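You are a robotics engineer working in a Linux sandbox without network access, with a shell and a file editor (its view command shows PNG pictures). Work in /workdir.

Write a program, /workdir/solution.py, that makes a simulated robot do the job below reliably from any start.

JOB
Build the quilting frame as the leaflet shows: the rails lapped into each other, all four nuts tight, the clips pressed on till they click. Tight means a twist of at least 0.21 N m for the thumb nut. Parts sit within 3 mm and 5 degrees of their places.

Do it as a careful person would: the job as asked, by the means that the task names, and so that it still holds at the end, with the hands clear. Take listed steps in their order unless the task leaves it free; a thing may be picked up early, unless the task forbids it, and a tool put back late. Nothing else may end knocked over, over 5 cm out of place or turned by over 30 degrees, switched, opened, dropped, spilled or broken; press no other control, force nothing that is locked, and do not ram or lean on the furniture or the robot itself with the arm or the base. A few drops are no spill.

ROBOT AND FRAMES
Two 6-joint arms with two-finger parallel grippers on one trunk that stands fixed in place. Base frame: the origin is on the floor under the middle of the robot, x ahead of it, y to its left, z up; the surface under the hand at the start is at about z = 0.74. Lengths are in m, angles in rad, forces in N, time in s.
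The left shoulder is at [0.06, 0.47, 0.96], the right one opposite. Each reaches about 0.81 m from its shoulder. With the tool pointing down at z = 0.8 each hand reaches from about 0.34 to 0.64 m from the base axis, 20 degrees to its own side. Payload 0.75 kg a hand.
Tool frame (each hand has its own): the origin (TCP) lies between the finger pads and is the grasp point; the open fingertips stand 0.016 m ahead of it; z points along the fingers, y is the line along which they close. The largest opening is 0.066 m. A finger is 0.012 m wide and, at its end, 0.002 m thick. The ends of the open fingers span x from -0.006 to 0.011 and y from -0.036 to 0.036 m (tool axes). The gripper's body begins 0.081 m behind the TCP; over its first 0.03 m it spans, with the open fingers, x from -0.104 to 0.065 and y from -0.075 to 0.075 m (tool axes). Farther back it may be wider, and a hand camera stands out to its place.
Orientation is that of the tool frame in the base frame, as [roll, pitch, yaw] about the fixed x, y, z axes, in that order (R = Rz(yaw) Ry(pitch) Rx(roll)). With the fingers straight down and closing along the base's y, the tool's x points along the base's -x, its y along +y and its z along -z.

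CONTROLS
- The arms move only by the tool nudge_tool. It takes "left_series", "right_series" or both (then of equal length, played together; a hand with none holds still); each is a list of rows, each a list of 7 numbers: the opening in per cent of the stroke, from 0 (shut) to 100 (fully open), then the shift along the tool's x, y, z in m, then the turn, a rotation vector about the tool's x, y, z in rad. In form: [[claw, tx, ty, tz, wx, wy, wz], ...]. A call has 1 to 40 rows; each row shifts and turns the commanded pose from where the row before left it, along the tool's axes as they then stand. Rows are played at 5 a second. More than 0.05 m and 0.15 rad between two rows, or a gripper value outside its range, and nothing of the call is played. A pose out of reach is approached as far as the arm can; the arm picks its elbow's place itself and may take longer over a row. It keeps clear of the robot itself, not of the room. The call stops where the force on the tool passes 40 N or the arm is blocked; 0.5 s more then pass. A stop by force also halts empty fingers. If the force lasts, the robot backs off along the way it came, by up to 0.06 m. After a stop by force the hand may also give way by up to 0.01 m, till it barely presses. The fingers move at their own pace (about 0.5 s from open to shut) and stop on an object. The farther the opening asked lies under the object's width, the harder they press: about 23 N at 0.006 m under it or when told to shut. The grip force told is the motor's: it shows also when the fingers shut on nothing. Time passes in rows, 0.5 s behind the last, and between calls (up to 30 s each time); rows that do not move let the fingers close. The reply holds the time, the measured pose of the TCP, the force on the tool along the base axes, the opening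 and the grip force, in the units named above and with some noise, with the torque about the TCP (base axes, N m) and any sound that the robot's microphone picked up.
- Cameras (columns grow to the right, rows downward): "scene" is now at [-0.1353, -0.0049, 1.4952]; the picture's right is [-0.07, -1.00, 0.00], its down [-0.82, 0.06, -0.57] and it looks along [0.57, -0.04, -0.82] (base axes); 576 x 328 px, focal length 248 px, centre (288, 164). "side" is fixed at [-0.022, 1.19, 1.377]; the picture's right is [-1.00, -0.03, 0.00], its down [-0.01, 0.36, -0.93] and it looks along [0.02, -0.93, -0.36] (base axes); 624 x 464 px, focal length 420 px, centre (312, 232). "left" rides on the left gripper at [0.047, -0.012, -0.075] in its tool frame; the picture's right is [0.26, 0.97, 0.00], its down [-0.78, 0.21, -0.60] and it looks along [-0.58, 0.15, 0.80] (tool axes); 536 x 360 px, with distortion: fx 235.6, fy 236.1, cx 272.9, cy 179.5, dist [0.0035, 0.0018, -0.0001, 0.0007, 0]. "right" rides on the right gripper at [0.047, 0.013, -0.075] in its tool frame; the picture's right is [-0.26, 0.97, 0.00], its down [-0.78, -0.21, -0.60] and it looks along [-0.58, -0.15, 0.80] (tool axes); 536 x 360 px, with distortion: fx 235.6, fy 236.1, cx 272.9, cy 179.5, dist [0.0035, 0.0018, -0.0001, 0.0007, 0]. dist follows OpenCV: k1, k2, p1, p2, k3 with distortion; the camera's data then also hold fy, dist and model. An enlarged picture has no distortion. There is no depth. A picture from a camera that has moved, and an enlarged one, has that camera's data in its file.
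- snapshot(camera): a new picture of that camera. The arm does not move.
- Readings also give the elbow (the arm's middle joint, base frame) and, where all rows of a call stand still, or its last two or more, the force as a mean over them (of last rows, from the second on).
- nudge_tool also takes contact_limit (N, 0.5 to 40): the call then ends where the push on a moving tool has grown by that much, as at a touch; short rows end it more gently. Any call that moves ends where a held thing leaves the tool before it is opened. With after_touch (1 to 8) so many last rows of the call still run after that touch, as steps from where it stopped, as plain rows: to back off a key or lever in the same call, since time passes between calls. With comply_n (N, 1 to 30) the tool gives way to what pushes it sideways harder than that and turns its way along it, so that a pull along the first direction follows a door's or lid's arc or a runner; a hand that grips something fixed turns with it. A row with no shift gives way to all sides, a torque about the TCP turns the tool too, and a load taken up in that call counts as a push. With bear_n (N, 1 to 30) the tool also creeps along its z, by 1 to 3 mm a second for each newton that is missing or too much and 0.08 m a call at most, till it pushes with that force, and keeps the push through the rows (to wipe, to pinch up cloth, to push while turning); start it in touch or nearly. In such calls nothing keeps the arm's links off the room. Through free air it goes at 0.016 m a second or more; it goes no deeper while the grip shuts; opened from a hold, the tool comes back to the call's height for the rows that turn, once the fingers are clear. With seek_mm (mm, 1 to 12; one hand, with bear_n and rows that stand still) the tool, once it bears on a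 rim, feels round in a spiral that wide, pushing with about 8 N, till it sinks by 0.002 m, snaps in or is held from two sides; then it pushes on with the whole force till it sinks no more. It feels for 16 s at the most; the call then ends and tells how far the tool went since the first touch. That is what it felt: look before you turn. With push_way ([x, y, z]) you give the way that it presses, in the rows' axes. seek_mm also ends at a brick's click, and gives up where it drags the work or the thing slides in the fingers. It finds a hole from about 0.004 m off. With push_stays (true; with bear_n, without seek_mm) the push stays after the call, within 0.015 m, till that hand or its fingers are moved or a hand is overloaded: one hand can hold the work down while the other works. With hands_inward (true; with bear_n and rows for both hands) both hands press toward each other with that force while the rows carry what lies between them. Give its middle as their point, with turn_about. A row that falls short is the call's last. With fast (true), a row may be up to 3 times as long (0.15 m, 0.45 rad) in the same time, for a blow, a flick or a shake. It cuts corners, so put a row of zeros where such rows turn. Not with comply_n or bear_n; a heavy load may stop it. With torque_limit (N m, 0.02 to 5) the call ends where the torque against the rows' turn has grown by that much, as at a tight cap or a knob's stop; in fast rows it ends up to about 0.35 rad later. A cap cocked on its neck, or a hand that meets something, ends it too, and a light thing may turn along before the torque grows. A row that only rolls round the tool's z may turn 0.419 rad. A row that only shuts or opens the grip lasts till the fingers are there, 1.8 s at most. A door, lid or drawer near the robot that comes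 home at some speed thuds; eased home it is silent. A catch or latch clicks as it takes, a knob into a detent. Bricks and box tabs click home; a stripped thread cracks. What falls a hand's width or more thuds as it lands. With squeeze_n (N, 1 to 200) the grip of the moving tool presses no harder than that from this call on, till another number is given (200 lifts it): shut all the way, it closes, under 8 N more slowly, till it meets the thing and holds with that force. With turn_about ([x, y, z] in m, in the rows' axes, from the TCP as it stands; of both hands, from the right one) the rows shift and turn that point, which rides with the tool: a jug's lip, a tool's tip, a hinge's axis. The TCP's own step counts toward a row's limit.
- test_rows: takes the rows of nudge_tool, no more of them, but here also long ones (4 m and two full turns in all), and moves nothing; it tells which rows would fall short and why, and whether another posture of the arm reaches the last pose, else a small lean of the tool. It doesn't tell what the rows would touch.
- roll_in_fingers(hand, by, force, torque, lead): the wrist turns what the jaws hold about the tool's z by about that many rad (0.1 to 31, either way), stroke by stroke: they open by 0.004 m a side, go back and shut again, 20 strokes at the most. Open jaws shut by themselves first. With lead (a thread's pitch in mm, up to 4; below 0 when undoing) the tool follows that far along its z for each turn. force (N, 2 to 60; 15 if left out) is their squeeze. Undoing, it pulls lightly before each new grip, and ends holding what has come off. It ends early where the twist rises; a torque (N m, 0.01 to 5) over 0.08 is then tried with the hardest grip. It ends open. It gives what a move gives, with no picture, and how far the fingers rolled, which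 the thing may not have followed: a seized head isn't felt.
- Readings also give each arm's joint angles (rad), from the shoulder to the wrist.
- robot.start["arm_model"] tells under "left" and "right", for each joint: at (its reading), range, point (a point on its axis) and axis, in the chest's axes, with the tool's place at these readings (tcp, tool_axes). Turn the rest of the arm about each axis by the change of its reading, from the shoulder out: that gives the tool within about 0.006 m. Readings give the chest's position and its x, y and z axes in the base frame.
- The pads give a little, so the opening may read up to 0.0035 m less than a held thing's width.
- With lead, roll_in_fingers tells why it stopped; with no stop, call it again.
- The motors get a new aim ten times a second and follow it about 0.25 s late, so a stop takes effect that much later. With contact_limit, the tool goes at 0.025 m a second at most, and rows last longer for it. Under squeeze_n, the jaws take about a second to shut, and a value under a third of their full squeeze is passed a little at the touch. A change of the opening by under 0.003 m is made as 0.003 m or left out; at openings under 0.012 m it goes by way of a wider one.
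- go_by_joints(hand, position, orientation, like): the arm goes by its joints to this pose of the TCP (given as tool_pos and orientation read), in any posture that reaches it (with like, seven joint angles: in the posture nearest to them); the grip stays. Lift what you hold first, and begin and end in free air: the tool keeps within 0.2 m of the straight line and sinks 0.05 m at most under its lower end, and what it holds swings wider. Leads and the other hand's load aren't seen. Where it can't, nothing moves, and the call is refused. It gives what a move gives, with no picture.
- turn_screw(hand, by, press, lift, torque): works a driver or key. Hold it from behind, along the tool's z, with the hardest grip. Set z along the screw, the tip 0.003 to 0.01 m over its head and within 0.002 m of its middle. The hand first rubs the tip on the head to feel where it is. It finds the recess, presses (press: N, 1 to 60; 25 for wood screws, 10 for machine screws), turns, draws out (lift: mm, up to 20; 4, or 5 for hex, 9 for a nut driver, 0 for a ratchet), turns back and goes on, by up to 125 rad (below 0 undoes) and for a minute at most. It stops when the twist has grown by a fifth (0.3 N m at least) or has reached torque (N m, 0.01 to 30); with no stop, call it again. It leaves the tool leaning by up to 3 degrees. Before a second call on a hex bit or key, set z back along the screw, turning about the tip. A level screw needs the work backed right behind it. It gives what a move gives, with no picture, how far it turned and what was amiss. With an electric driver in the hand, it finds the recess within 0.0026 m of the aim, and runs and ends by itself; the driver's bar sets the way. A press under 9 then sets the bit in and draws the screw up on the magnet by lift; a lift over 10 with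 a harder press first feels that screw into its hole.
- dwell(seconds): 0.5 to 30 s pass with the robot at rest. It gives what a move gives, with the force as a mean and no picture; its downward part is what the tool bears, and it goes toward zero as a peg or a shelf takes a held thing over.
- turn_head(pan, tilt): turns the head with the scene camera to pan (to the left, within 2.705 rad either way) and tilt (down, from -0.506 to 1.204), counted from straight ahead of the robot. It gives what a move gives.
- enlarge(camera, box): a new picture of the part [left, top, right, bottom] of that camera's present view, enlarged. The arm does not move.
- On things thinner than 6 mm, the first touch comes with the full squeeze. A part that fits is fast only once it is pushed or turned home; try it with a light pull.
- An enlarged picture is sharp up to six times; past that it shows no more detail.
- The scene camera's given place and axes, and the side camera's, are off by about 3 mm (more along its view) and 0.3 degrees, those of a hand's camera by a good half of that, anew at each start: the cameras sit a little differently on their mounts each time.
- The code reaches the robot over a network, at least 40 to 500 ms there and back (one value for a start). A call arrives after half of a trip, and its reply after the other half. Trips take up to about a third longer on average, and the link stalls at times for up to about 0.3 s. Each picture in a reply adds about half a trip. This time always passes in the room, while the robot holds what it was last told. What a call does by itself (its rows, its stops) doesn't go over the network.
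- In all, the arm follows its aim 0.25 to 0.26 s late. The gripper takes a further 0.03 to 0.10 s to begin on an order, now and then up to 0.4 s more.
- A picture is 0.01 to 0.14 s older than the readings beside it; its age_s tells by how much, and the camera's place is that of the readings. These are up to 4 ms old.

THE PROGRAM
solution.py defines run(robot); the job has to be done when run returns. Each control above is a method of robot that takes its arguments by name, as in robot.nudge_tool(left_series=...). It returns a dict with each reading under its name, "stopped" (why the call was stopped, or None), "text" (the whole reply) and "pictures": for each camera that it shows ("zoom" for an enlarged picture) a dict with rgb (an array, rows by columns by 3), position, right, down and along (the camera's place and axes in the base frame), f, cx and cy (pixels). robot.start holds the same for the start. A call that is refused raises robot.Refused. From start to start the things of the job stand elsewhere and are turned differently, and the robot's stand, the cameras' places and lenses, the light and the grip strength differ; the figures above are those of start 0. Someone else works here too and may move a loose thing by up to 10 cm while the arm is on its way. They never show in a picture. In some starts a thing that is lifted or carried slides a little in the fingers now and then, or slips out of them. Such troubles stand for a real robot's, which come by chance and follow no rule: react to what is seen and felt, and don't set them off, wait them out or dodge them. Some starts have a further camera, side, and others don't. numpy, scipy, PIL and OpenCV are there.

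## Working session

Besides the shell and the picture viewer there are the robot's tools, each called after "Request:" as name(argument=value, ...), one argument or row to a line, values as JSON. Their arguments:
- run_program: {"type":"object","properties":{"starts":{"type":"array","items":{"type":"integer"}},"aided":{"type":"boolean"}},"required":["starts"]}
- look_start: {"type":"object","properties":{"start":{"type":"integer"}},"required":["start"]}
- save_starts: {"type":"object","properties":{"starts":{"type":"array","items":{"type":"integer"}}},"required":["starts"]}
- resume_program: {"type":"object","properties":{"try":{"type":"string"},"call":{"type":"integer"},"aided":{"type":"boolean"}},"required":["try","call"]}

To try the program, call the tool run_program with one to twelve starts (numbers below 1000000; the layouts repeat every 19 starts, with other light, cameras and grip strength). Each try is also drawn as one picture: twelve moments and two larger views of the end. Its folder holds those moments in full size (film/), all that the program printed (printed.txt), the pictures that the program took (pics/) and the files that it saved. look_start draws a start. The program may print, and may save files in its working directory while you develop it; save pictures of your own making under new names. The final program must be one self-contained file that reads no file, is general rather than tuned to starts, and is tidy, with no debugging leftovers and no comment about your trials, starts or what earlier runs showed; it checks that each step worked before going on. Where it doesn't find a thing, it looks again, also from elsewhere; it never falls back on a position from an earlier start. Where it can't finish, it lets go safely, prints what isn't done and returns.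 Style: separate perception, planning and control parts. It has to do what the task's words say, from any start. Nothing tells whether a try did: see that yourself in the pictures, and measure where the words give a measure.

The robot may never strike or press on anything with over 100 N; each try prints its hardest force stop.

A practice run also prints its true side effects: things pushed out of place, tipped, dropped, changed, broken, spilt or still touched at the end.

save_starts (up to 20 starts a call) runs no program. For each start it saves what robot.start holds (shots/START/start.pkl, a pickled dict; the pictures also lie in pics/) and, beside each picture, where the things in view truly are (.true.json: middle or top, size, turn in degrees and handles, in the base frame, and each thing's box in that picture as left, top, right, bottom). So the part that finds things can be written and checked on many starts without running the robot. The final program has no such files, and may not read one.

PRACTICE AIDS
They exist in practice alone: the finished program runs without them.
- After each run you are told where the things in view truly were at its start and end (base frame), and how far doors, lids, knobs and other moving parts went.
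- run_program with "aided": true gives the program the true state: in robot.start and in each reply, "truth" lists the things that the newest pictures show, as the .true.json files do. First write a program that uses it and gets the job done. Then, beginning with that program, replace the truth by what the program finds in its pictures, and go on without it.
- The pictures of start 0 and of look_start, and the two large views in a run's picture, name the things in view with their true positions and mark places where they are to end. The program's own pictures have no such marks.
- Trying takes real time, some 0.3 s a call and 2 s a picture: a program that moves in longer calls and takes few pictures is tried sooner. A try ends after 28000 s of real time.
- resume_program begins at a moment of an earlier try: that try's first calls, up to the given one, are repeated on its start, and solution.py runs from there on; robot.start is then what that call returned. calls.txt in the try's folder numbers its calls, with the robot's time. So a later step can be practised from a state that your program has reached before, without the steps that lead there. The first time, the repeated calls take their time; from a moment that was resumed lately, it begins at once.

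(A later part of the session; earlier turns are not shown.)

```bash
cd /workdir; cat src/50_plan.py; cat dev/tracer.py; cat build.py tools/tr.sh tools/ed.py
```

```text
# ======================================================================================
# Planning
# ======================================================================================

class Seat:
    """A part's place on the base.

    Its gates are the heights above it at which the part has to fit over something; put on loosely, it stays `rise` above it.
    """

    def __init__(self, kind, at, gates, yaw=0, rise=0):
        self.kind, self.place = kind, pose(np.multiply(at, MM), rotation(Z * yaw * DEG))
        self.gates, self.entry, self.rise = np.multiply(gates, MM), gates[0] * MM, rise * MM
        self.body, self.done = None, False


def leaflet():
    """The seats, step by step."""
    return [[Seat(LEG, (x, y, 20), (94, 76)) for x, y in CORNERS],
            [Seat(LONG_RAIL, (0, y, 80), (34, 16)) for y in (-75, 75)],
            [Seat(SHORT_RAIL, (x, 0, 80), (26, 8), 90) for x in (-110, 110)],
            [Seat(WASHER, (x, y, 96), (18,)) for x, y in CORNERS],
            [Seat(NUT, (x, y, 101), (13,), rise=7.5) for x, y in CORNERS],
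            [Seat(CLIP, (x, y, 82), (14,), yaw, 3) for x, y, yaw in ((0, 75, 0), (0, -75, 0), (110, 0, 90), (-110, 0, 90))]]


def grip_pose(point, depth, tilt, facing=0):
    """The tool's pose with a point so deep inside its pads' lowest edge, leaning with the camera underneath."""
    axes = rotation(Z * facing) @ rotation(Y * (np.pi - tilt))
    on_pads = [2.5 * MM + max(0, 5 * MM - depth) * np.clip(tilt / (25 * DEG), -1, 1), 0, 0.016 - depth]
    return pose(point - axes @ on_pads, axes)


class Grips:
    """The ways to hold a kind of thing. A spot is its x, its z and its depth in the pads, in mm, and a cost."""

    TILTS = np.array([-25, -12, 0, 10, 20, 28, 35, 41, 46, 51, 56]) * DEG

    def __init__(self, width, spots):
        self.width, self.opening = width * MM, (width + 14) * MM
        self.poses = np.array([grip_pose(np.array([x, 0, z]) * MM, depth * MM, tilt)
                               for x, z, depth, _ in spots for tilt in self.TILTS])
        self.costs = np.array([spot[3] + 0.8 * tilt ** 2 for spot in spots for tilt in self.TILTS])


GRIPS = {LEG: Grips(24, [(0, 53, 7, 0)]),
         LONG_RAIL: Grips(24, [(x, 9.5, 6.5, (x / 50) ** 2) for x in (-50, -25, 0, 25, 50)]),
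         SHORT_RAIL: Grips(24, [(x, 9.5, 6.5, (x / 36) ** 2) for x in (-36, -18, 0, 18, 36)]),
         WASHER: Grips(23, [(0, 2.5, 4, 0), (0, 3, 2, 0.5)]),
         NUT: Grips(28, [(0, 10.5, 4.5, 0)]),
         CLIP: Grips(31, [(0, 11, 6, 0)]),
         BASE: Grips(8, [(0, 55, 14, 0)])}


def hand_cloud(opening):
    """Points on the hand, and the room that each should have."""
    sections = np.array([[(-2, 0, 16), (7.5, 0, 16), (7.5, 3.5, 16), (-2, 3.5, 16)],
                         [(-25, 6, -46), (27, 6, -46), (24, 30, -46), (-20, 30, -46)]]) * MM
    finger = np.vstack([sections[0] + share * (sections[1] - sections[0]) for share in (0, 0.1, 0.25, 0.42, 0.6, 0.8, 1)])
    points = on_fingers(finger, opening)
    for block in Hand.HOUSING:
        lines = [np.linspace(a, b, 2 + int((b - a) / step)) for a, b, step in zip(block.low, block.high, (0.022, 0.022, 1))]
        points.append(np.stack(np.meshgrid(*lines), -1).reshape(-1, 3))
    points = np.vstack(points)
    return points, np.interp(-points[:, 2], [-0.016, 0.07], [0.004, 0.014])


def room(points, things, within=0.02):
    """How far each point is from the nearest of some things, as far as that lies within a bound."""
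    free = np.full(points.shape[:-1], within)
    for thing in things:
        T = thing.pose()
        solids = thing.kind.solids if thing.kind not in KIT else [thing.kind.hull]
        low, high = thing.kind.bounds(T)
        near = points[..., 2] < high[2] + within
        near[near] = np.all((points[near, :2] > low[:2] - within) & (points[near, :2] < high[:2] + within), axis=-1)
        if near.any():
            local = apply(inverse(T), points[near])
            free[near] = np.min([free[near], *(solid.distance(local) for solid in solids)], axis=0)
    return free


def apply_all(poses, points):
    return points @ np.swapaxes(poses[..., :3, :3], -1, -2) + poses[..., None, :3, 3]


class Planner:
    """Chooses hands, grips, places and paths. The lower a cost, the better; an infinite one can't be done."""

    CLEAR_HEIGHT = 0.88
    APPROACH = 0.085

    def __init__(self, scene, hands):
        self.scene, self.hands, self.failures = scene, hands, []

    def strain(self, hand, tools):
        """The cost of postures in which the arm moves inexactly."""
        kinematics = hand.kinematics
        q = kinematics.solve(tools)
        elbow, wrist = q[..., 2] - kinematics.lean, q[..., 4]
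        cost = ((1 - elbow).clip(0) / 0.38) ** 3 + ((0.6 - wrist).clip(0) / 0.3) ** 2 + 0.03 * q[..., 5] ** 2
        return np.where((kinematics.slack(q) > 0.05) & (elbow > 0.4), cost, np.inf), q

    def crowding(self, tools, opening, body):
        """The cost of coming near the table or other things than the body that is handled."""
        cloud, wanted = hand_cloud(opening)
        points = apply_all(tools, cloud)
        raised = points + Z * np.interp(wanted, [0.004, 0.008], [0.003, 0])[:, None]    # fingertips may skim a top
        free = np.minimum(room(raised, [thing for thing in self.scene.things() if thing is not body]), raised[..., 2] - TABLE)
        lack = (1 - free / wanted).max(axis=-1).clip(0)
        return np.where((wanted - free).max(axis=-1) < 0.011, 5 * lack ** 2, np.inf)

    def handling(self, hand, tools, body, rise, thorough=True):
        """The cost of taking or leaving a body with the tool at these poses, with the ways in and out."""
        cost, q = self.strain(hand, tools)
        able = np.isfinite(cost)
        if not thorough or not able.any():
            return cost
        tools, q, worst = tools[able], q[able], cost[able]
        behind = [tools @ pose(-Z * self.APPROACH * share) for share in (0.4, 1)]
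        for other, weight in zip([pose(Z * rise) @ tools, *behind], (1, 0.5, 0.3)):
            strain, posture = self.strain(hand, other)
            worst = np.maximum(worst, np.where(np.abs(posture - q).max(axis=-1) < 1, weight * strain, np.inf))
        worst += np.max([self.crowding(T, GRIPS[body.kind].opening, body) for T in (tools, behind[0])], axis=0)
        for T in self.failures:
            same_place = np.linalg.norm(tools[:, :3, 3] - T[:3, 3], axis=1) < 0.025
            worst += same_place * np.exp(2 * (np.sum(tools[:, :3, :3] * T[:3, :3], axis=(1, 2)) - 3))
        cost[able] = worst
        return cost

    def holds(self, body, places, rise, thorough=True):
        """For each place, hand and grip the least cost of handling the body there, and the symmetry that gives it."""
        tools = (places[..., None, :, :] @ body.kind.symmetries)[..., None, :, :] @ GRIPS[body.kind].poses
        costs = np.stack([self.handling(hand, tools, body, rise, thorough) for hand in self.hands], -3)
        return costs.min(axis=-2) + GRIPS[body.kind].costs / 2, costs.argmin(axis=-2)

    def stations(self, body):
        """Free places on which a body stands firmly, and their costs."""
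        kind, base, rails = body.kind, self.scene.base.pose(), self.scene.mounted(LONG_RAIL, SHORT_RAIL)
        steps = np.arange(-20, 21)
        spots = apply(base, np.stack(np.meshgrid(steps * STUDS[0, 0] / 4, steps * STUDS[0, 1] / 3, 0), -1).reshape(-1, 3))
        spots = spots[self.scene.on_table(spots, 0.04) & (spots[:, 0] < 0.62) & (np.abs(spots[:, 1]) < 0.33)]
        yaws = heading(base[:3, 0]) + np.arange(0, 1 if kind.round else 180, 15) * DEG
        places = np.array([pose(spot, rotation(Z * yaw)) for spot in spots for yaw in yaws])
        foot = np.unique(kind.cloud(0.003 + kind.extent[0] / 40) * [1, 1, 0], axis=0)
        sole = np.min([solid.distance(foot + Z * MM) for solid in kind.solids], axis=0) < 0.1 * MM
        quarters = np.all(foot[:, None, :2] * np.sign(CORNERS) > 0.12 * kind.extent[:2], axis=2)
        points = apply_all(places, foot)
        places[:, 2, 3] = self.scene.levels(points, rails, 0.008).max(axis=1)
        borne = sole & (self.scene.levels(points, rails, -0.003) > places[:, 2, 3:] - 2 * MM)
        things = [thing for thing in self.scene.things() if thing is not body]
        free = room(apply_all(places, foot + Z * 0.02), things).min(axis=1)
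        good = (borne @ quarters).all(axis=1) & (free > 0.008) & self.scene.on_table(points, -0.03).all(axis=1)
        return places[good], (2.5 + 30 * (0.02 - free) + 1 - borne.sum(axis=1) / sole.sum())[good]

    def route(self, body, seat, direct=False):
        """The cheapest way of a loose body to a seat, if need be by stations, where hand and grip may change.

        Gives its cost and its first stage: the hand, the tool's pose in the body's axes, and the station if any.
        """
        start, symmetries = self.holds(body, body.pose(), 0.04)
        end = self.holds(body, shifted(self.scene.base.pose() @ seat.place, Z * 0.004), seat.entry + 0.015)[0]
        onward, station = end, None
        if not direct and (start + end).min() > 3.5:
            onward, station = self.detour(body, start, end)
        hand, grip = best = np.unravel_index(np.argmin(start + onward), start.shape)
        return (start + onward)[best], self.hands[hand], body.kind.symmetries[symmetries[best]] @ GRIPS[body.kind].poses[grip], station

    def ease(self, seat):
        return -min([self.route(body, seat, True)[0] for body in self.scene.loose(seat.kind)], default=0)

    def detour(self, body, start, end):
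        """The costs onward from each first hold, and the first station; stations are checked only as they are chosen."""
        places, fees = self.stations(body)
        if not len(places):
            return end, None
        costs = np.concatenate([self.holds(body, places[k:k + 50], 0, False)[0] for k in range(0, len(places), 50)])
        checked = np.zeros(len(places), bool)
        while True:
            last = costs + (fees + (costs + end).min(axis=(1, 2)))[:, None, None]
            onward = np.minimum(end, last.min(axis=0))
            through = costs + (fees + (costs + onward).min(axis=(1, 2)))[:, None, None]
            if (start + end).min() <= (start + through).min():
                return end, None
            chosen = [np.argmin((start + through).min(axis=(1, 2)))]
            hold = np.unravel_index(np.argmin(costs[chosen[0]] + onward), end.shape)
            chosen += [np.argmin(last[:, hold[0], hold[1]])] * int(onward[hold] < end[hold])
            if checked[chosen].all():
                return through[chosen[0]], places[chosen[0]]
            costs[chosen], checked[chosen] = self.holds(body, places[chosen], 0.04)[0], True

    def placing(self, hand, body, places, rise, fees=0):
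        """The best of some places for a held body, turned as suits the arm."""
        poses = np.reshape(places, (-1, 1, 4, 4)) @ body.kind.symmetries
        tools = pose(Z * 0.004) @ poses @ inverse(body.local())
        costs = self.handling(hand, tools, body, rise) + np.reshape(fees, (-1, 1))
        if not np.isfinite(costs).any():
            raise Trouble(f"the {body.kind.name} can't be put down as it is held")
        return poses[np.unravel_index(np.argmin(costs), costs.shape)]

    def stroke(self, nut):
        """The hand and the tool's poses, in a nut's axes, for the best clockwise stroke."""
        grips, best = GRIPS[NUT], (-np.inf, None, None)
        spins = np.array([pose(axes=rotation(-Z * angle * DEG)) for angle in np.arange(0, 360, 7.5)])
        for hand, (grip, fee) in itertools.product(self.hands, zip(grips.poses, grips.costs)):
            tools = nut.pose() @ spins @ grip
            costs, q = self.handling(hand, tools, nut, 0.01), hand.kinematics.solve(tools)
            costs[np.abs(q - np.roll(q, 1, 0)).max(axis=1) > 0.5] = np.inf
            for begin, count in itertools.product(np.flatnonzero(np.isfinite(costs)), (5, 7, 9, 13, 17, 25)):
                arc = (begin + np.arange(count)) % len(spins)
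                best = max(best, (1.5 * np.log(count) - costs[arc].max() - fee, hand, spins[arc] @ grip), key=first)
        if best[1] is None:
            raise Trouble("no hand can turn the nut")
        return best[1:]

    def remoteness(self, places):
        """The cost of building with the base at these poses: small parts come from the right, rails from the left."""
        def stretch(hand, points, lean=0.0):
            return ((np.linalg.norm((points - hand.kinematics.shoulder)[..., :2], axis=-1) - lean - 0.49).clip(0) / 0.055) ** 3

        studs = apply_all(places, STUDS)
        middles, ways = (studs + np.roll(studs, 1, -2)) / 2, unit(studs - np.roll(studs, 1, -2))
        (left_clip, left_rail), (right_clip, right_rail) = [
            [np.minimum(stretch(hand, middles + lean * ways), stretch(hand, middles - lean * ways)) for lean in (0.11, 0.15)]
            for hand in self.hands]
        return np.sum(2 * stretch(self.hands[1], studs, 0.14) + np.minimum(right_clip, left_clip + 4)
                      + np.minimum(left_rail, right_rail + 2), axis=-1)

    def work_place(self, first_heading):
        """A place within better reach to which the base can be slid, turned but little from how it first stood; or None."""
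        T = self.scene.base.pose()
        grid = np.meshgrid(np.arange(-0.2, 0.04, 0.008), np.arange(-0.1, 0.1, 0.008), np.arange(-24, 25, 3) * DEG)
        steps = np.vstack([np.zeros(3), np.stack(grid, -1).reshape(-1, 3)])

        def slid(share, chosen):
            places = np.tile(T, (len(chosen), 1, 1))
            places[:, :3, :3] = Rotation.from_rotvec(share * steps[chosen] * Z).as_matrix() @ T[:3, :3]
            places[:, :2, 3] += share * steps[chosen, :2]
            return places

        ends = slid(1, np.arange(len(steps)))
        overhang = (max(self.scene.table[0, 0] + 0.015, 0.255) - apply_all(ends, STUDS)[..., 0]).clip(0)
        turn = wrap(heading(T[:3, 0]) + steps[:, 2] - first_heading)
        costs = self.remoteness(ends) + np.sum((overhang / 0.018) ** 3, axis=1) + 8 * np.linalg.norm(steps * [1, 1, 0.2], axis=1)
        for clip in self.scene.loose(CLIP):     # the fingers' rack needs room beside it
            rack = apply(clip.pose(), np.linspace(-0.075 * Y, 0.075 * Y, 7))
            gaps = np.linalg.norm((apply_all(ends, STUDS)[:, :, None] - rack)[..., :2], axis=-1).min(axis=(1, 2))
            costs += ((0.055 - gaps).clip(0) / 0.01) ** 2
        better = np.flatnonzero((costs < costs[0] - 3) & (np.abs(turn) < 23 * DEG))
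        things = self.scene.trays + self.scene.loose() + [self.scene.easel, self.scene.platform]
        rim = np.unique(BASE.cloud(0.02) * [1, 1, 0], axis=0)
        rim = rim[(np.abs(rim[:, :2]) > BASE.extent[:2] / 2 - MM).any(axis=1)] + Z * 0.004
        present = room(apply(T, rim), things).min()
        for share in np.linspace(1, 0.1, 10):
            free = room(apply_all(slid(share, better), rim), things).min(axis=1)
            better = better[free > min(0.01, present - 2 * MM + 0.02 * share)]
        return ends[better[np.argmin(costs[better])]] if len(better) else None

    def stud_holds(self, goal):
        """For each hand the tool's pose, in the base's axes, at one of the two nearest studs."""
        base, grips = self.scene.base, GRIPS[BASE]
        near = sorted(STUDS * [1, 1, 0], key=lambda stud: apply(base.pose(), stud)[0])[:2]
        near.sort(key=lambda stud: -apply(base.pose(), stud)[1])
        chosen = []
        for hand, stud, other in zip(self.hands, near, near[::-1]):
            holds = pose(stud) @ NUT.symmetries[:, None] @ grips.poses
            costs = 2 * grips.costs + sum(self.handling(hand, T @ holds, base, 0.07) + self.crowding(T @ holds, 0.05, None)
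                                          for T in (base.pose(), goal))
            inward = (apply_all(holds, hand_cloud(0.05)[0]) - stud) @ unit(other - stud)
            costs[inward.max(axis=-1) > size(other - stud) / 2 - 0.008] = np.inf
            if not np.isfinite(costs).any():
                raise Trouble("the base's studs can't be gripped")
            chosen.append(holds[np.unravel_index(np.argmin(costs), costs.shape)])
        return chosen

    def lookout(self, hand):
        """The pose in which an idle hand waits, with its camera on the work."""
        side = np.sign(hand.kinematics.shoulder[1])
        return grip_pose(np.array([0.43, 0.55 * side, 1.0]), 0, 55 * DEG, -83 * DEG * side)

    def vantages(self, hand, target, distance):
        """Poses of the tool from which its camera sees a point, each from another side."""
        outward, found = heading(target - hand.kinematics.shoulder), []
        for facing, tilt in np.array([(0, -10), (40, 10), (-40, 0), (0, 20), (70, -20), (-70, -20)]) * DEG:
            T = grip_pose(target, 0, tilt, outward + facing)
            T = shifted(T, target - apply(T @ hand.mount, Z * distance))
            if self.strain(hand, T)[0] < 1:
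                found.append(T)
        return found

    def path(self, hand, start, goal, load=None):
        """Postures from start to goal, with the shoulder raised as far as hand and load need to clear everything."""
        cloud = hand_cloud(0.066)[0]
        cloud = cloud if load is None else np.vstack([cloud, apply(load.local(), load.kind.cloud(0.03))])
        shares = np.linspace(0, 1, 25)
        postures, lifts = start + shares[:, None] * (goal - start), np.zeros(len(shares))
        for k, q in enumerate(postures):
            while lifts[k] < 0.7:
                points = apply(hand.kinematics.forward(q - lifts[k] * np.eye(6)[1]), cloud)
                easel = room(points, [self.scene.easel] if self.scene.easel else [], 0.03).min()
                if points[:, 2].min() > self.CLEAR_HEIGHT and easel > 0.02:
                    break
                lifts[k] += 0.02
        postures[:, 1] -= ndimage.uniform_filter1d(ndimage.maximum_filter1d(lifts, 5), 5)
        postures = np.vstack([start, postures, goal])
        lengths = np.append(0, np.cumsum(np.linalg.norm(np.diff(postures, axis=0) * [1, 1.2, 0.7, 0.45, 0.45, 0.45], axis=1)))
        eased = (1 - np.cos(np.linspace(0, np.pi, 4 + int(lengths[-1] / 0.05))[1:])) / 2
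        return np.transpose([np.interp(eased * lengths[-1], lengths, joint) for joint in postures.T])
"""dev harness: text trace, overlays, checkpoints for resume"""
import os,sys,json,glob
from dbg import *
from core import *
import core
np.set_printoptions(precision=1,suppress=True,linewidth=250)
class Tap(Spy):
    n=0; t=0; last=None
    def __getattr__(s,name):
        f=getattr(s._r,name)
        def g(**kw):
            r=f(**kw); s.n+=1; s.truth=r.get('truth') or s.truth; s.t=r.get('time_s',s.t)
            if name in('nudge_tool','roll_in_fingers'):
                s.last=r; e=[l for l in extra(r) if l.strip()]; h='left' if 'left_series' in kw or kw.get('hand')=='left' else 'right'
                CALLS.write(f"{s.n} {s.t:.0f} {h[0]} rows{len(kw.get(h+'_series',[]))} { {k:v for k,v in kw.items() if 'series' not in k} or ''} p{r[h+'_tool_pos']} F{r[h+'_force']} T{r[h+'_torque']} w{r[h+'_grip_width']} g{r[h+'_gripper_force']} {e or ''}\n"); CALLS.flush()
                if e: say('!',[l[:75] for l in e],r[h+'_force'])
            return r
        return g
D=[0]; R=None; B=None
def say(*a): LOG.write(f'{R.n:4d} {R.t:4.0f} '+' '*D[0]+' '.join(str(x) for x in a)+'\n'); LOG.flush()
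def nm(x):
    if isinstance(x,Body): return x.kind.name+str(x.index[0]//6)
    if isinstance(x,Seat): return f'{x.kind.name}@{(x.place[:2,3]*1000).round()}'
    if isinstance(x,Hand): return x.name
    if isinstance(x,(float,np.floating)): return '%.4g'%x
    if isinstance(x,(bool,np.bool_,str,int)): return str(x)
    return ''
def spy(cls,name,after=None,before=True):
    f=getattr(cls,name,None)
    if f is None: return
    def g(s,*a,**k):
        if before: say(name,*map(nm,a),before(s,*a) if callable(before) else '')
        D[0]+=1
        try: r=f(s,*a,**k)
        except Trouble as e:
            if not hasattr(e,'told'): e.told=1; say('TROUBLE',e)
            raise
        finally: D[0]-=1
        if after: say(name+':',after(s,r,*a))
        return r
    setattr(cls,name,g)
def truth(b):
    l=[t for t in R.truth or [] if KINDS.get(t['name']) is b.kind]
    if not l: return ''
    t=min(l,key=lambda t:size(t['centre']-b.middle()))
    return '' if size(t['centre']-b.middle())>.03 else f"true-belief {(apply(true_pose(t),b.kind.middle)-b.middle())*1000} z{t['foot_top_z'][0]} tilt{t['tilt']} yaw{t['yaw']}"
def brief(sh): return ' '.join('%s%d'%(b.kind.name[:2],min(9,x*10)) for b,x in sh.items())
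RES=[]
def resid(view):
    e=LAST.get('edges')
    if e is None or e.outline.view is not view: return
    o=e.outline; e2=Edges(o); e2.scan(8); r,st=e2.nearest(0*e2.noise,np.full(len(e2.noise),3.0))
    for k,b in enumerate(o.owners):
        m=(o.owner==k)
        if isinstance(b,Body) and m.any() and e.agree[m].mean()>.55:
            g=np.linalg.norm(e2.rows[m,7*k:7*k+3],axis=1)
            RES.append((R.n,view.owner.name,b.kind.name,np.column_stack([o.local[m,0]*1e3,o.local[m,2],r[m]/g*1e3,1e3/g,st[m],o.bore[m]]).astype(np.float32)))
def keep(view): resid(view); cv2.imwrite(f'ov/{R.n:04d}.jpg',overlay(view,1)[...,::-1])
def swell(b):
    e=LAST.get('edges')
    if e is None or b not in e.outline.owners: return ''
    k=e.outline.owners.index(b); m=(e.outline.owner==k)&e.agree&~e.outline.bore
    return 's%.2f'%np.mean((e.nearest(0*e.noise,2*e.noise)[0]/np.linalg.norm(e.rows[:,7*k:7*k+3],axis=1).clip(1e-9))[m]*1e3) if m.any() else ''
def hook():
    tilt=lambda T:int(round(np.arctan2(-T[2,0],-T[2,2])/DEG))
    for n in 'survey look_round draw_base_near set_down mount recover tighten hunt press_home reseat wiggle tumble'.split(): spy(Builder,n)
    spy(Builder,'approach',None,lambda s,b,h:f'{s.arm.name} tilt {tilt(h)} at {b.middle()*1000} up {b.pose()[:3,2]*57}')
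    spy(Builder,'pick',lambda s,r,b,h:f'in hand {difference(b.local()@pose(b.kind.middle),inverse(h)@pose(b.kind.middle))*[1e3,1e3,1e3,57,57,57]}',False)
    of=Builder.offsets; seen=[0]
    def offsets(s,b,p):
        r=of(s,b,p)
        if seen[0]!=R.n: seen[0]=R.n; say('offsets',(r*1000).ravel(),'F',s.arm.reply[s.arm.name+'_force'] if s.arm else '')
        return r
    Builder.offsets=offsets
    spy(Builder,'inspect',lambda s,r,b,*a:f'{r*1e3:.1f} {truth(b)}',False); spy(Builder,'twist',lambda s,r,b,arc:f'{r:.2f} {TW} arc {len(arc)} z {b.local()[2,3]*1e3-101:.1f} {truth(b)} {TW.clear() or ""}',False)
    TW=[]; tw=Arm.twist; Arm.twist=lambda s,p:(TW.append(round(float(tw(s,p)),2)),tw(s,p))[1]
    spy(Arm,'press',lambda s,r,*a:f'{r} F {s.reply[s.name+"_force"]}',False)
    spy(Arm,'settle',lambda s,r,*a:'%.2f'%(r*1e3),False)
    spy(Scene,'survey',lambda s,r,*a:f'known {len(s.known())} base {s.base.middle()*1000} {heading(s.base.pose()[:3,0])/DEG:.1f} fallen {[nm(b) for b in s.known() if b.pose()[2,2]<.8]}',False)
    tr=Scene.track
    def track(s,view,watched):
        P=[b.local()@pose(b.kind.middle) for b in watched]; r=tr(s,view,watched); keep(view)
        say('look',brief(r),*[f'| {nm(b)} {difference(b.local()@pose(b.kind.middle),p)*[1e3,1e3,1e3,57,57,57]} {swell(b)}' for b,p in zip(watched,P)]); return r
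    Scene.track=track; ft=Scene.fit
    def fit(s,view,bodies=None):
        P=B.held and B.held.local(); r=ft(s,view,bodies)
        if sys._getframe(1).f_code.co_name not in('track','confirm','survey'): keep(view); say('fit',view.owner.name,brief(r),difference(B.held.local(),P)*[1e3,1e3,1e3,57,57,57] if B.held in r else '')
        return r
    Scene.fit=fit
    for n in('fill','tighten'):
        if not hasattr(Builder,n): continue
        def cp(s,*a,f=getattr(Builder,n),n=n):
            open(f'cp/{R.n}.pkl','wb').write(dumps(s)); say('==',n,*map(nm,a)); r=f(s,*a)
            b=getattr(a[0],'body',None)
            return r
        setattr(Builder,n,cp)
def main(body=None,resume=None):
    def run(robot):
        global R,B,LOG,CALLS
        for d in('ov','cp'): os.makedirs(d,exist_ok=True)
        R=Tap(robot); LOG=open('trace.txt','w'); CALLS=open('moves.txt','w'); hook()
        try:
            if resume:
                R.n=resume[1]; B=loads(open(f'/workdir/runs/{resume[0]}/cp/{resume[1]}.pkl','rb').read(),R)
                new=leaflet()
                for a,b in zip(sum(new,[]),sum(B.steps,[])): a.body,a.done=b.body,b.done
                B.steps=new; B.troubles=(Trouble,robot.Refused)
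            else: B=Builder(R)
            body(B,R) if body else B.build()
        except Exception: print(traceback.format_exc(limit=-3)); say(traceback.format_exc())
        open(f'cp/{R.n}.pkl','wb').write(dumps(B)); pickle.dump(RES,open('res.pkl','wb')); say('END')
    return run
import glob,sys
src=''.join(open(f).read() for f in sorted(glob.glob('/workdir/src/*.py')))
open('/workdir/dev/core.py','w').write(src)
if 'final' in sys.argv: open('/workdir/solution.py','w').write(src.rstrip()+'\n')
#!/bin/bash
# short trace of the newest run (or $1)
d=$(ls -d /workdir/runs/${1}* | tail -1); echo $d; grep -v " look \| fit \|settle" $d/trace.txt | cut -c1-${W:-150}
def sub(p,*pairs):
    import glob
    p=glob.glob(f'/workdir/src/{p}*')[0] if '/' not in p else p
    s=open(p).read()
    for a,b in zip(pairs[::2],pairs[1::2]):
        if '...<>...' in a:
            h,t=a.split('...<>...'); assert s.count(h)==1,(p,h,s.count(h)); i=s.index(h); j=s.index(t,i+len(h)) if t else len(s); s=s[:i]+b+s[j:]
        else:
            assert s.count(a)==1,(p,a,s.count(a)); s=s.replace(a,b)
    open(p,'w').write(s)
```

```bash
cd /workdir; grep -n "heard" runs/028*/moves.txt | cut -c1-330 | head; cat dev/dbg.py; cat solution.py; grep -h "heard" runs/*/moves.txt | grep -o "heard[^']*" | sort | uniq -c
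```

```text
31:1354 2223 r rows1  p[0.4796, -0.0644, 0.8388] F[-6.8, -8.2, 16.6] T[-0.06, 0.46, 0.09] w0.03 g29.7 ['heard: snap']
80:1415 2287 r rows1  p[0.3608, 0.0155, 0.8411] F[-11.1, -15.3, 20.8] T[0.02, -0.13, -0.01] w0.03 g29.9 ['heard: snap']
110:1458 2334 r rows1  p[0.3832, -0.1368, 0.841] F[-8.5, -7.8, 22.9] T[-0.22, 0.33, -0.1] w0.0296 g29.5 ['heard: snap', 'stops so far: 1, the hardest at 40 N']
136:1496 2375 r rows1  p[0.2648, -0.0668, 0.8419] F[-4.7, -7.3, 16.9] T[-0.23, -0.19, 0.0] w0.0296 g29.8 ['heard: snap', 'stops so far: 1, the hardest at 40 N']
"""development hooks: overlays of every fit"""
import os
os.environ.setdefault('OPENBLAS_NUM_THREADS','1')
import core, cv2, numpy as np
np.set_printoptions(precision=2,suppress=True,linewidth=200)
LAST={}
_settle=core.Edges.settle
def settle(self,*a):
    r=_settle(self,*a); LAST['edges']=self; return r
core.Edges.settle=settle
def overlay(view,sc=1.5,gamma=.75):
    im=cv2.resize((255*(view.rgb/255)**gamma).astype(np.uint8),None,fx=sc,fy=sc,interpolation=cv2.INTER_CUBIC)
    m=cv2.resize(view.free().astype(np.uint8),None,fx=sc,fy=sc); cs,_=cv2.findContours(1-m,cv2.RETR_LIST,cv2.CHAIN_APPROX_SIMPLE); cv2.drawContours(im,cs,-1,(0,128,255),1)
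    e=LAST.get('edges')
    if e is not None and e.outline.view is view:
        for p,a in zip(view.project(e.outline.placed()[0]),e.agree): cv2.circle(im,tuple((((p+.5)*sc-.5)*4).round().astype(int)),5,(0,255,0) if a else (255,0,0),-1,cv2.LINE_AA,2)
    return im
def sheet(ims,cols,path):
    ims=list(ims); h=max(i.shape[0] for i in ims); w=max(i.shape[1] for i in ims)
    M=np.zeros((h*((len(ims)+cols-1)//cols),w*cols,3),np.uint8)
    for k,i in enumerate(ims): M[k//cols*h:k//cols*h+i.shape[0],k%cols*w:k%cols*w+i.shape[1]]=i
    cv2.imwrite(path,M[...,::-1])
KINDS={'frame base':core.BASE,'long rail':core.LONG_RAIL,'short rail':core.SHORT_RAIL,'turned leg':core.LEG,'washer':core.WASHER,'thumb nut':core.NUT,'quilt clip':core.CLIP}
def true_pose(t): return core.pose([*t['centre'][:2],t['centre'][2]-(.057 if 'base' in t['name'] else KINDS[t['name']].height/2)],core.rotation(core.Z*t['yaw']*core.DEG))

import pickle, traceback, time
class Spy:
    """logs every call and reply"""
    def __init__(s,robot): s._r=robot; s.start=robot.start; s.Refused=robot.Refused; s.log=[]; s.truth=robot.start.get('truth')
    def __getattr__(s,name):
        f=getattr(s._r,name)
        def g(**kw):
            r=f(**kw); s.log.append((name,kw,r)); s.truth=r.get('truth') or s.truth; return r
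        return g
NOTES=[]
def harness(main):
    def run(robot):
        spy=Spy(robot)
        try: main(spy)
        except Exception: print(traceback.format_exc(limit=-3))
        pickle.dump(dict(start=spy.start,log=spy.log,notes=NOTES),open('log.pkl','wb'))
    return run
def extra(r): return [l for l in r['text'].split('\n') if not l.startswith(('time_s','left_','right_','chest','head pan','left joints','right joints'))]

import io
def dumps(obj):
    class P(pickle.Pickler):
        def persistent_id(s,o):
            if isinstance(o,core.Kind): return next(k for k,v in vars(core).items() if v is o)
            if isinstance(o,Spy): return 'robot'
            if isinstance(o,type) and o.__name__=='Refused': return 'Trouble'
    f=io.BytesIO(); P(f).dump(obj); return f.getvalue()
def loads(b,robot=None):
    class U(pickle.Unpickler):
        def persistent_load(s,k): return robot if k=='robot' else getattr(core,k)
    return U(io.BytesIO(b)).load()
import sys; sys.path.insert(0,'/workdir/dev')
from tracer import *
run=main(None,("027_start17",1304))
      4 heard: snap
```

```bash
cd /workdir; W=170 tools/tr.sh 028 | grep -v "stops so far" | head -70; df -h . | tail -1; du -sh runs
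```

```text
/workdir/runs/028_start17
1304    0 == fill clip@[110.   0.]
1304    0  approach clip12  right tilt -25 at [ 335.  -429.   756.3] up [ 0.3 -0.1 57. ]
1308 2168   TROUBLE the clip isn't seen where it should be
1308 2168 recover 
1311 2172  survey 
1318 2179   survey: known 21 base [366.4 -63.5 750.4] 3.4 fallen []
1318 2179 == fill clip@[110.   0.]
1319 2182  approach clip12  right tilt -25 at [ 387.2 -427.9  756.5] up [ 0.  0. 57.]
1331 2198 pick: in hand [-0.2 -0.1  0.8  0.3 -0.3 -0.3]
1331 2198 mount clip@[110.   0.] 
1334 2206  offsets [-1.2 -0.1 33.3 -0.8 -0.  33.5] F [-3.1, -2.3, -0.4]
1347 2217  offsets [-0.8  0.8 11.2 -0.9  0.8 11. ] F [-0.3, 0.0, 1.6]
1348 2218  offsets [-1.6  0.2  5.1 -1.7  0.2  5. ] F [1.0, 0.3, 1.3]
1354 2223   ! ['heard: snap'] [-6.8, -8.2, 16.6]
1371 2236  press: False F [3.9, 4.5, 30.1]
1371 2236  offsets [ 2.1  2.7 -1.   2.   2.7 -0.7] F [3.9, 4.5, 30.1]
1376 2239  inspect: -0.2 
1376 2239 == fill clip@[ 0. 75.]
1376 2239  approach clip11  right tilt -25 at [ 334.8 -374.6  756.9] up [ 0.2 -0.3 57. ]
1391 2259 pick: in hand [ 0.1 -0.1 -1.3  0.  -0.4  0.1]
1391 2259 mount clip@[ 0. 75.] 
1395 2270  offsets [-1.3  0.1 37.5 -1.3  0.1 37.2] F [-0.1, -0.5, 0.7]
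1404 2278  offsets [-1.8 -0.4  9.9 -1.8 -0.4  9.9] F [-0.3, -0.4, 2.2]
1405 2279  offsets [-0.9 -0.1  3.7 -1.   0.   3.7] F [0.2, 1.6, 0.9]
1415 2287   ! ['heard: snap'] [-11.1, -15.3, 20.8]
1421 2292  press: False F [-2.7, -3.9, 4.9]
1421 2292  offsets [-0.9  0.1  0.1 -0.9  0.1 -0.3] F [-2.7, -3.9, 4.9]
1426 2295  inspect: 0.3 
1426 2295 == fill clip@[  0. -75.]
1426 2295  approach clip9  right tilt 0 at [ 334.1 -266.7  757. ] up [ 0.5  0.3 57. ]
1441 2317 pick: in hand [ 0.6 -0.1 -1.7  0.3  0.1  0.1]
1441 2317 mount clip@[  0. -75.] 
1444 2323  offsets [-1.4  1.4 37.3 -1.5  1.5 35.9] F [-0.7, -0.6, 0.5]
1450 2328  offsets [-0.1 -0.4 10.3 -0.1 -0.5 10.4] F [-0.1, 1.4, 1.8]
1451 2329  offsets [-0.   0.   3.3 -0.  -0.1  3.4] F [-0.1, 0.9, 1.7]
1461 2337  press: False F [-12.3, -11.1, 32.0]
1461 2337  offsets [-0.3  0.4  0.3 -0.3  0.4  0.2] F [-12.3, -11.1, 32.0]
1466 2341  inspect: 0.6 true-belief [ 4.7 -2.4 -0.1] z0.822 tilt0 yaw4.0
1466 2341 == fill clip@[-110.    0.]
1466 2341  approach clip10  right tilt 0 at [ 334.4 -320.6  756.7] up [ 0.5  0.  57. ]
1478 2355 pick: in hand [ 0.   0.  -0.9  0.3 -0.2  0.1]
1478 2355 mount clip@[-110.    0.] 
1481 2363  offsets [-2.   1.1 35.4 -1.9  1.1 35.5] F [-0.6, -1.9, 0.9]
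1490 2370  offsets [-0.3  1.  10.4 -0.1  1.  10.3] F [-0.3, -0.4, 2.1]
1491 2371  offsets [-0.7  0.3  3.2 -0.6  0.3  3.1] F [0.0, -0.6, 1.3]
1499 2378  press: False F [-8.7, -13.5, 30.9]
1499 2378  offsets [-0.2 -0.  -0.  -0.2 -0.  -0. ] F [-8.7, -13.5, 30.9]
1504 2381  inspect: 0.4 true-belief [ 5.8 -1.5 -1. ] z0.822 tilt0 yaw94.0
1506 2391 END
/dev/vda        252G  2.4G   79G   3% /
904M	runs
```

```bash
cd /workdir; sed -n '24,33p;70,82p;100,111p' runs/028*/moves.txt | cut -c1-140; sed -n '1405,1416p' runs/028*/calls.txt | cut -c1-200; wc -l runs/028*/calls.txt; head -c 600 runs/028*/calls.txt
```

```text
1347 2217 r rows4  p[0.4795, -0.0642, 0.8499] F[-0.3, 0.0, 1.6] T[-0.07, 0.09, 0.03] w0.03 g30.2 
1348 2218 r rows2  p[0.4787, -0.0648, 0.8439] F[1.0, 0.3, 1.3] T[-0.05, 0.04, 0.04] w0.03 g29.8 
1349 2219 r rows1  p[0.4791, -0.0656, 0.8401] F[-1.1, -0.8, 0.9] T[-0.09, 0.04, 0.05] w0.03 g29.7 
1350 2220 r rows1  p[0.4797, -0.0646, 0.8397] F[-2.8, -2.5, 2.5] T[-0.08, 0.11, 0.02] w0.03 g29.8 
1351 2221 r rows1  p[0.4798, -0.0645, 0.8395] F[-4.0, -3.8, 7.4] T[-0.13, 0.13, 0.03] w0.03 g30.3 
1352 2221 r rows1  p[0.4798, -0.0645, 0.8394] F[-4.1, -4.6, 7.3] T[-0.08, 0.15, 0.06] w0.03 g29.5 
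1353 2222 r rows1  p[0.4799, -0.0645, 0.8392] F[-7.5, -7.0, 11.1] T[-0.05, 0.19, -0.02] w0.03 g29.6 
1354 2223 r rows1  p[0.4796, -0.0644, 0.8388] F[-6.8, -8.2, 16.6] T[-0.06, 0.46, 0.09] w0.03 g29.7 ['heard: snap']
1355 2224 r rows1  p[0.4797, -0.0654, 0.8383] F[-11.1, -9.1, 14.8] T[0.2, 0.42, 0.03] w0.03 g30.4 
1356 2224 r rows1  p[0.4798, -0.0653, 0.8382] F[-13.6, -13.1, 19.0] T[0.23, 0.36, -0.01] w0.03 g30.0 
1405 2279 r rows2  p[0.3608, 0.0152, 0.845] F[0.2, 1.6, 0.9] T[-0.07, 0.05, -0.06] w0.03 g29.8 
1406 2280 r rows1  p[0.3609, 0.015, 0.8429] F[-0.2, 1.2, 1.9] T[-0.09, 0.07, -0.09] w0.03 g29.5 
1407 2280 r rows1  p[0.361, 0.0152, 0.8424] F[-0.4, -0.4, 3.6] T[-0.13, 0.06, -0.01] w0.03 g30.5 
1408 2281 r rows1  p[0.3611, 0.0153, 0.8424] F[-3.3, -4.5, 5.2] T[0.09, -0.03, 0.04] w0.03 g30.1 
1409 2282 r rows1  p[0.3613, 0.0158, 0.8424] F[-4.8, -7.4, 9.9] T[0.06, 0.02, 0.0] w0.03 g30.5 
1410 2283 r rows1  p[0.3614, 0.0159, 0.8423] F[-5.0, -5.8, 10.9] T[-0.07, 0.02, 0.01] w0.03 g29.9 
1411 2283 r rows1  p[0.3615, 0.016, 0.8423] F[-5.5, -5.5, 13.1] T[-0.11, 0.0, -0.03] w0.03 g30.2 
1412 2284 r rows1  p[0.3616, 0.016, 0.8422] F[-7.3, -7.1, 14.0] T[-0.08, 0.01, -0.03] w0.03 g29.7 
1413 2285 r rows1  p[0.3618, 0.0161, 0.8421] F[-8.2, -8.3, 19.0] T[-0.19, -0.02, -0.09] w0.03 g30.0 
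1414 2286 r rows1  p[0.3618, 0.0161, 0.8421] F[-9.5, -12.4, 19.2] T[-0.06, -0.14, -0.02] w0.03 g29.8 
1415 2287 r rows1  p[0.3608, 0.0155, 0.8411] F[-11.1, -15.3, 20.8] T[0.02, -0.13, -0.01] w0.03 g29.9 ['heard: snap']
1416 2287 r rows1  p[0.3609, 0.0155, 0.8411] F[-10.8, -14.1, 21.3] T[-0.09, -0.16, -0.09] w0.03 g30.0 
1417 2288 r rows1  p[0.3609, 0.0156, 0.8411] F[-11.9, -14.7, 22.1] T[-0.18, -0.06, -0.08] w0.03 g29.6 
1445 2325 r rows4  p[0.384, -0.1366, 0.8591] F[0.2, 0.6, 0.9] T[-0.05, 0.08, -0.05] w0.0296 g30.1 ['stops so far: 1, the hardest at 40 N']
1449 2326 r rows2  p[0.3837, -0.1375, 0.8575] F[-2.1, -1.7, 0.5] T[0.0, -0.06, 0.0] w0.0296 g29.8 ['stops so far: 1, the hardest at 40 N']
1450 2328 r rows4  p[0.3836, -0.1377, 0.851] F[-0.1, 1.4, 1.8] T[-0.08, 0.03, 0.0] w0.0296 g29.5 ['stops so far: 1, the hardest at 40 N']
1451 2329 r rows2  p[0.3836, -0.1373, 0.844] F[-0.1, 0.9, 1.7] T[-0.03, 0.06, -0.02] w0.0296 g29.9 ['stops so far: 1, the hardest at 40 N']
1452 2330 r rows1  p[0.3834, -0.1374, 0.8426] F[0.3, -0.5, 4.6] T[-0.04, 0.18, -0.03] w0.0296 g29.5 ['stops so far: 1, the hardest at 40 N']
1453 2330 r rows1  p[0.3834, -0.1374, 0.8425] F[-2.1, -1.7, 6.9] T[0.05, 0.03, 0.01] w0.0296 g29.7 ['stops so far: 1, the hardest at 40 N']
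1454 2331 r rows1  p[0.3834, -0.1374, 0.8423] F[-1.4, -2.0, 11.2] T[-0.11, 0.13, 0.0] w0.0296 g30.7 ['stops so far: 1, the hardest at 40 N']
1455 2332 r rows1  p[0.3837, -0.1369, 0.8417] F[-3.3, -1.9, 13.1] T[-0.07, 0.19, 0.03] w0.0296 g29.2 ['stops so far: 1, the hardest at 40 N'
1456 2333 r rows1  p[0.3839, -0.1366, 0.8415] F[-6.1, -6.2, 17.5] T[0.06, 0.1, -0.05] w0.0296 g30.1 ['stops so far: 1, the hardest at 40 N']
1457 2334 r rows1  p[0.384, -0.1365, 0.8415] F[-5.9, -5.2, 19.3] T[-0.1, 0.18, -0.03] w0.0296 g30.2 ['stops so far: 1, the hardest at 40 N']
1458 2334 r rows1  p[0.3832, -0.1368, 0.841] F[-8.5, -7.8, 22.9] T[-0.22, 0.33, -0.1] w0.0296 g29.5 ['heard: snap', 'stops so far: 1, the ha
1459 2335 r rows1  p[0.3833, -0.1368, 0.841] F[-7.5, -6.1, 25.5] T[-0.32, 0.35, -0.02] w0.0296 g30.0 ['stops so far: 1, the hardest at 40 N'
1405 2278.7 s nudge_tool
1406 2279.5 s nudge_tool
1407 2280.3 s nudge_tool
1408 2281.1 s nudge_tool
1409 2281.9 s nudge_tool
1410 2282.7 s nudge_tool
1411 2283.4 s nudge_tool
1412 2284.2 s nudge_tool
1413 2285.0 s nudge_tool
1414 2285.8 s nudge_tool
1415 2286.6 s nudge_tool
1416 2287.4 s nudge_tool
1506 runs/028_start17/calls.txt
1 0.8 s go_by_joints
2 9.4 s nudge_tool
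3 12.6 s nudge_tool
4 13.4 s go_by_joints
5 14.6 s turn_head
6 14.7 s snapshot
7 21.1 s nudge_tool
8 21.2 s enlarge
9 21.4 s enlarge
10 21.5 s enlarge
11 21.6 s enlarge
12 21.8 s enlarge
13 21.9 s enlarge
14 30.4 s go_by_joints
15 39.0 s nudge_tool
16 40.2 s nudge_tool
17 40.2 s snapshot
18 45.8 s nudge_tool
19 45.9 s snapshot
20 52.5 s nudge_tool
21 52.5 s snapshot
22 58.3 s nudge_tool
23 58.6 s snapshot
24 67.6 s nudge_tool
25 69.2 s nudge_tool
26 70.0 s go_by_joints
27 77.6 s nudge_tool
28 77.7 s snapshot
29 84.5 s nudge_tool
30 84.6 s snapshot
31 92.
```

```bash
cd /workdir; sed -n '46,51p;112,118p' runs/028*/moves.txt | cut -c1-140
```

```text
1369 2235 r rows1  p[0.4821, -0.0625, 0.8379] F[-1.1, -1.8, 27.0] T[0.22, 0.06, 0.27] w0.03 g29.8 
1370 2236 r rows1  p[0.4821, -0.0625, 0.8379] F[0.3, 1.6, 29.7] T[0.28, 0.17, 0.3] w0.03 g29.9 
1371 2236 r rows1  p[0.4821, -0.0625, 0.8379] F[3.9, 4.5, 30.1] T[0.21, 0.08, 0.31] w0.03 g29.4 
1372 2238 r rows2  p[0.4719, -0.0768, 0.7999] F[2.0, 1.8, 6.5] T[-0.34, -0.14, 0.05] w0.044 g0.7 
1373 2239 r rows5  p[0.4757, -0.0958, 0.844] F[3.7, 2.9, -0.7] T[0.05, -0.05, -0.03] w0.044 g0.1 
1377 2247 r rows31  p[0.3819, -0.3798, 0.8437] F[-1.3, -0.2, 1.3] T[-0.05, 0.01, 0.02] w0.066 g0.2 
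1460 2336 r rows1  p[0.3833, -0.1368, 0.8409] F[-11.1, -10.4, 28.2] T[-0.39, 0.38, -0.03] w0.0296 g30.3 ['stops so far: 1, the hardest at 40
1461 2337 r rows1  p[0.3834, -0.1367, 0.8409] F[-12.3, -11.1, 32.0] T[-0.4, 0.39, 0.01] w0.0296 g29.6 ['stops so far: 1, the hardest at 40 N
1462 2339 r rows2  p[0.3833, -0.1365, 0.841] F[0.9, 1.7, 0.4] T[-0.08, 0.09, 0.02] w0.0436 g0.0 ['stops so far: 1, the hardest at 40 N']
1463 2341 r rows5  p[0.382, -0.1377, 0.8865] F[-1.5, 0.2, -2.1] T[0.07, -0.04, 0.01] w0.0436 g0.0 ['stops so far: 1, the hardest at 40 N']
1467 2346 r rows22  p[0.3451, -0.3218, 0.8529] F[0.9, 0.2, 2.0] T[-0.03, 0.06, 0.0] w0.0656 g0.0 ['stops so far: 1, the hardest at 40 N']
1469 2348 r rows2  p[0.3459, -0.3211, 0.8246] F[-0.1, 0.8, 1.8] T[0.0, 0.06, 0.0] w0.0656 g0.1 ['stops so far: 1, the hardest at 40 N']
1471 2349 r rows2  p[0.3447, -0.3217, 0.7997] F[0.3, 0.7, 1.5] T[-0.07, 0.09, -0.03] w0.0448 g0.1 ['stops so far: 1, the hardest at 40 N']
```

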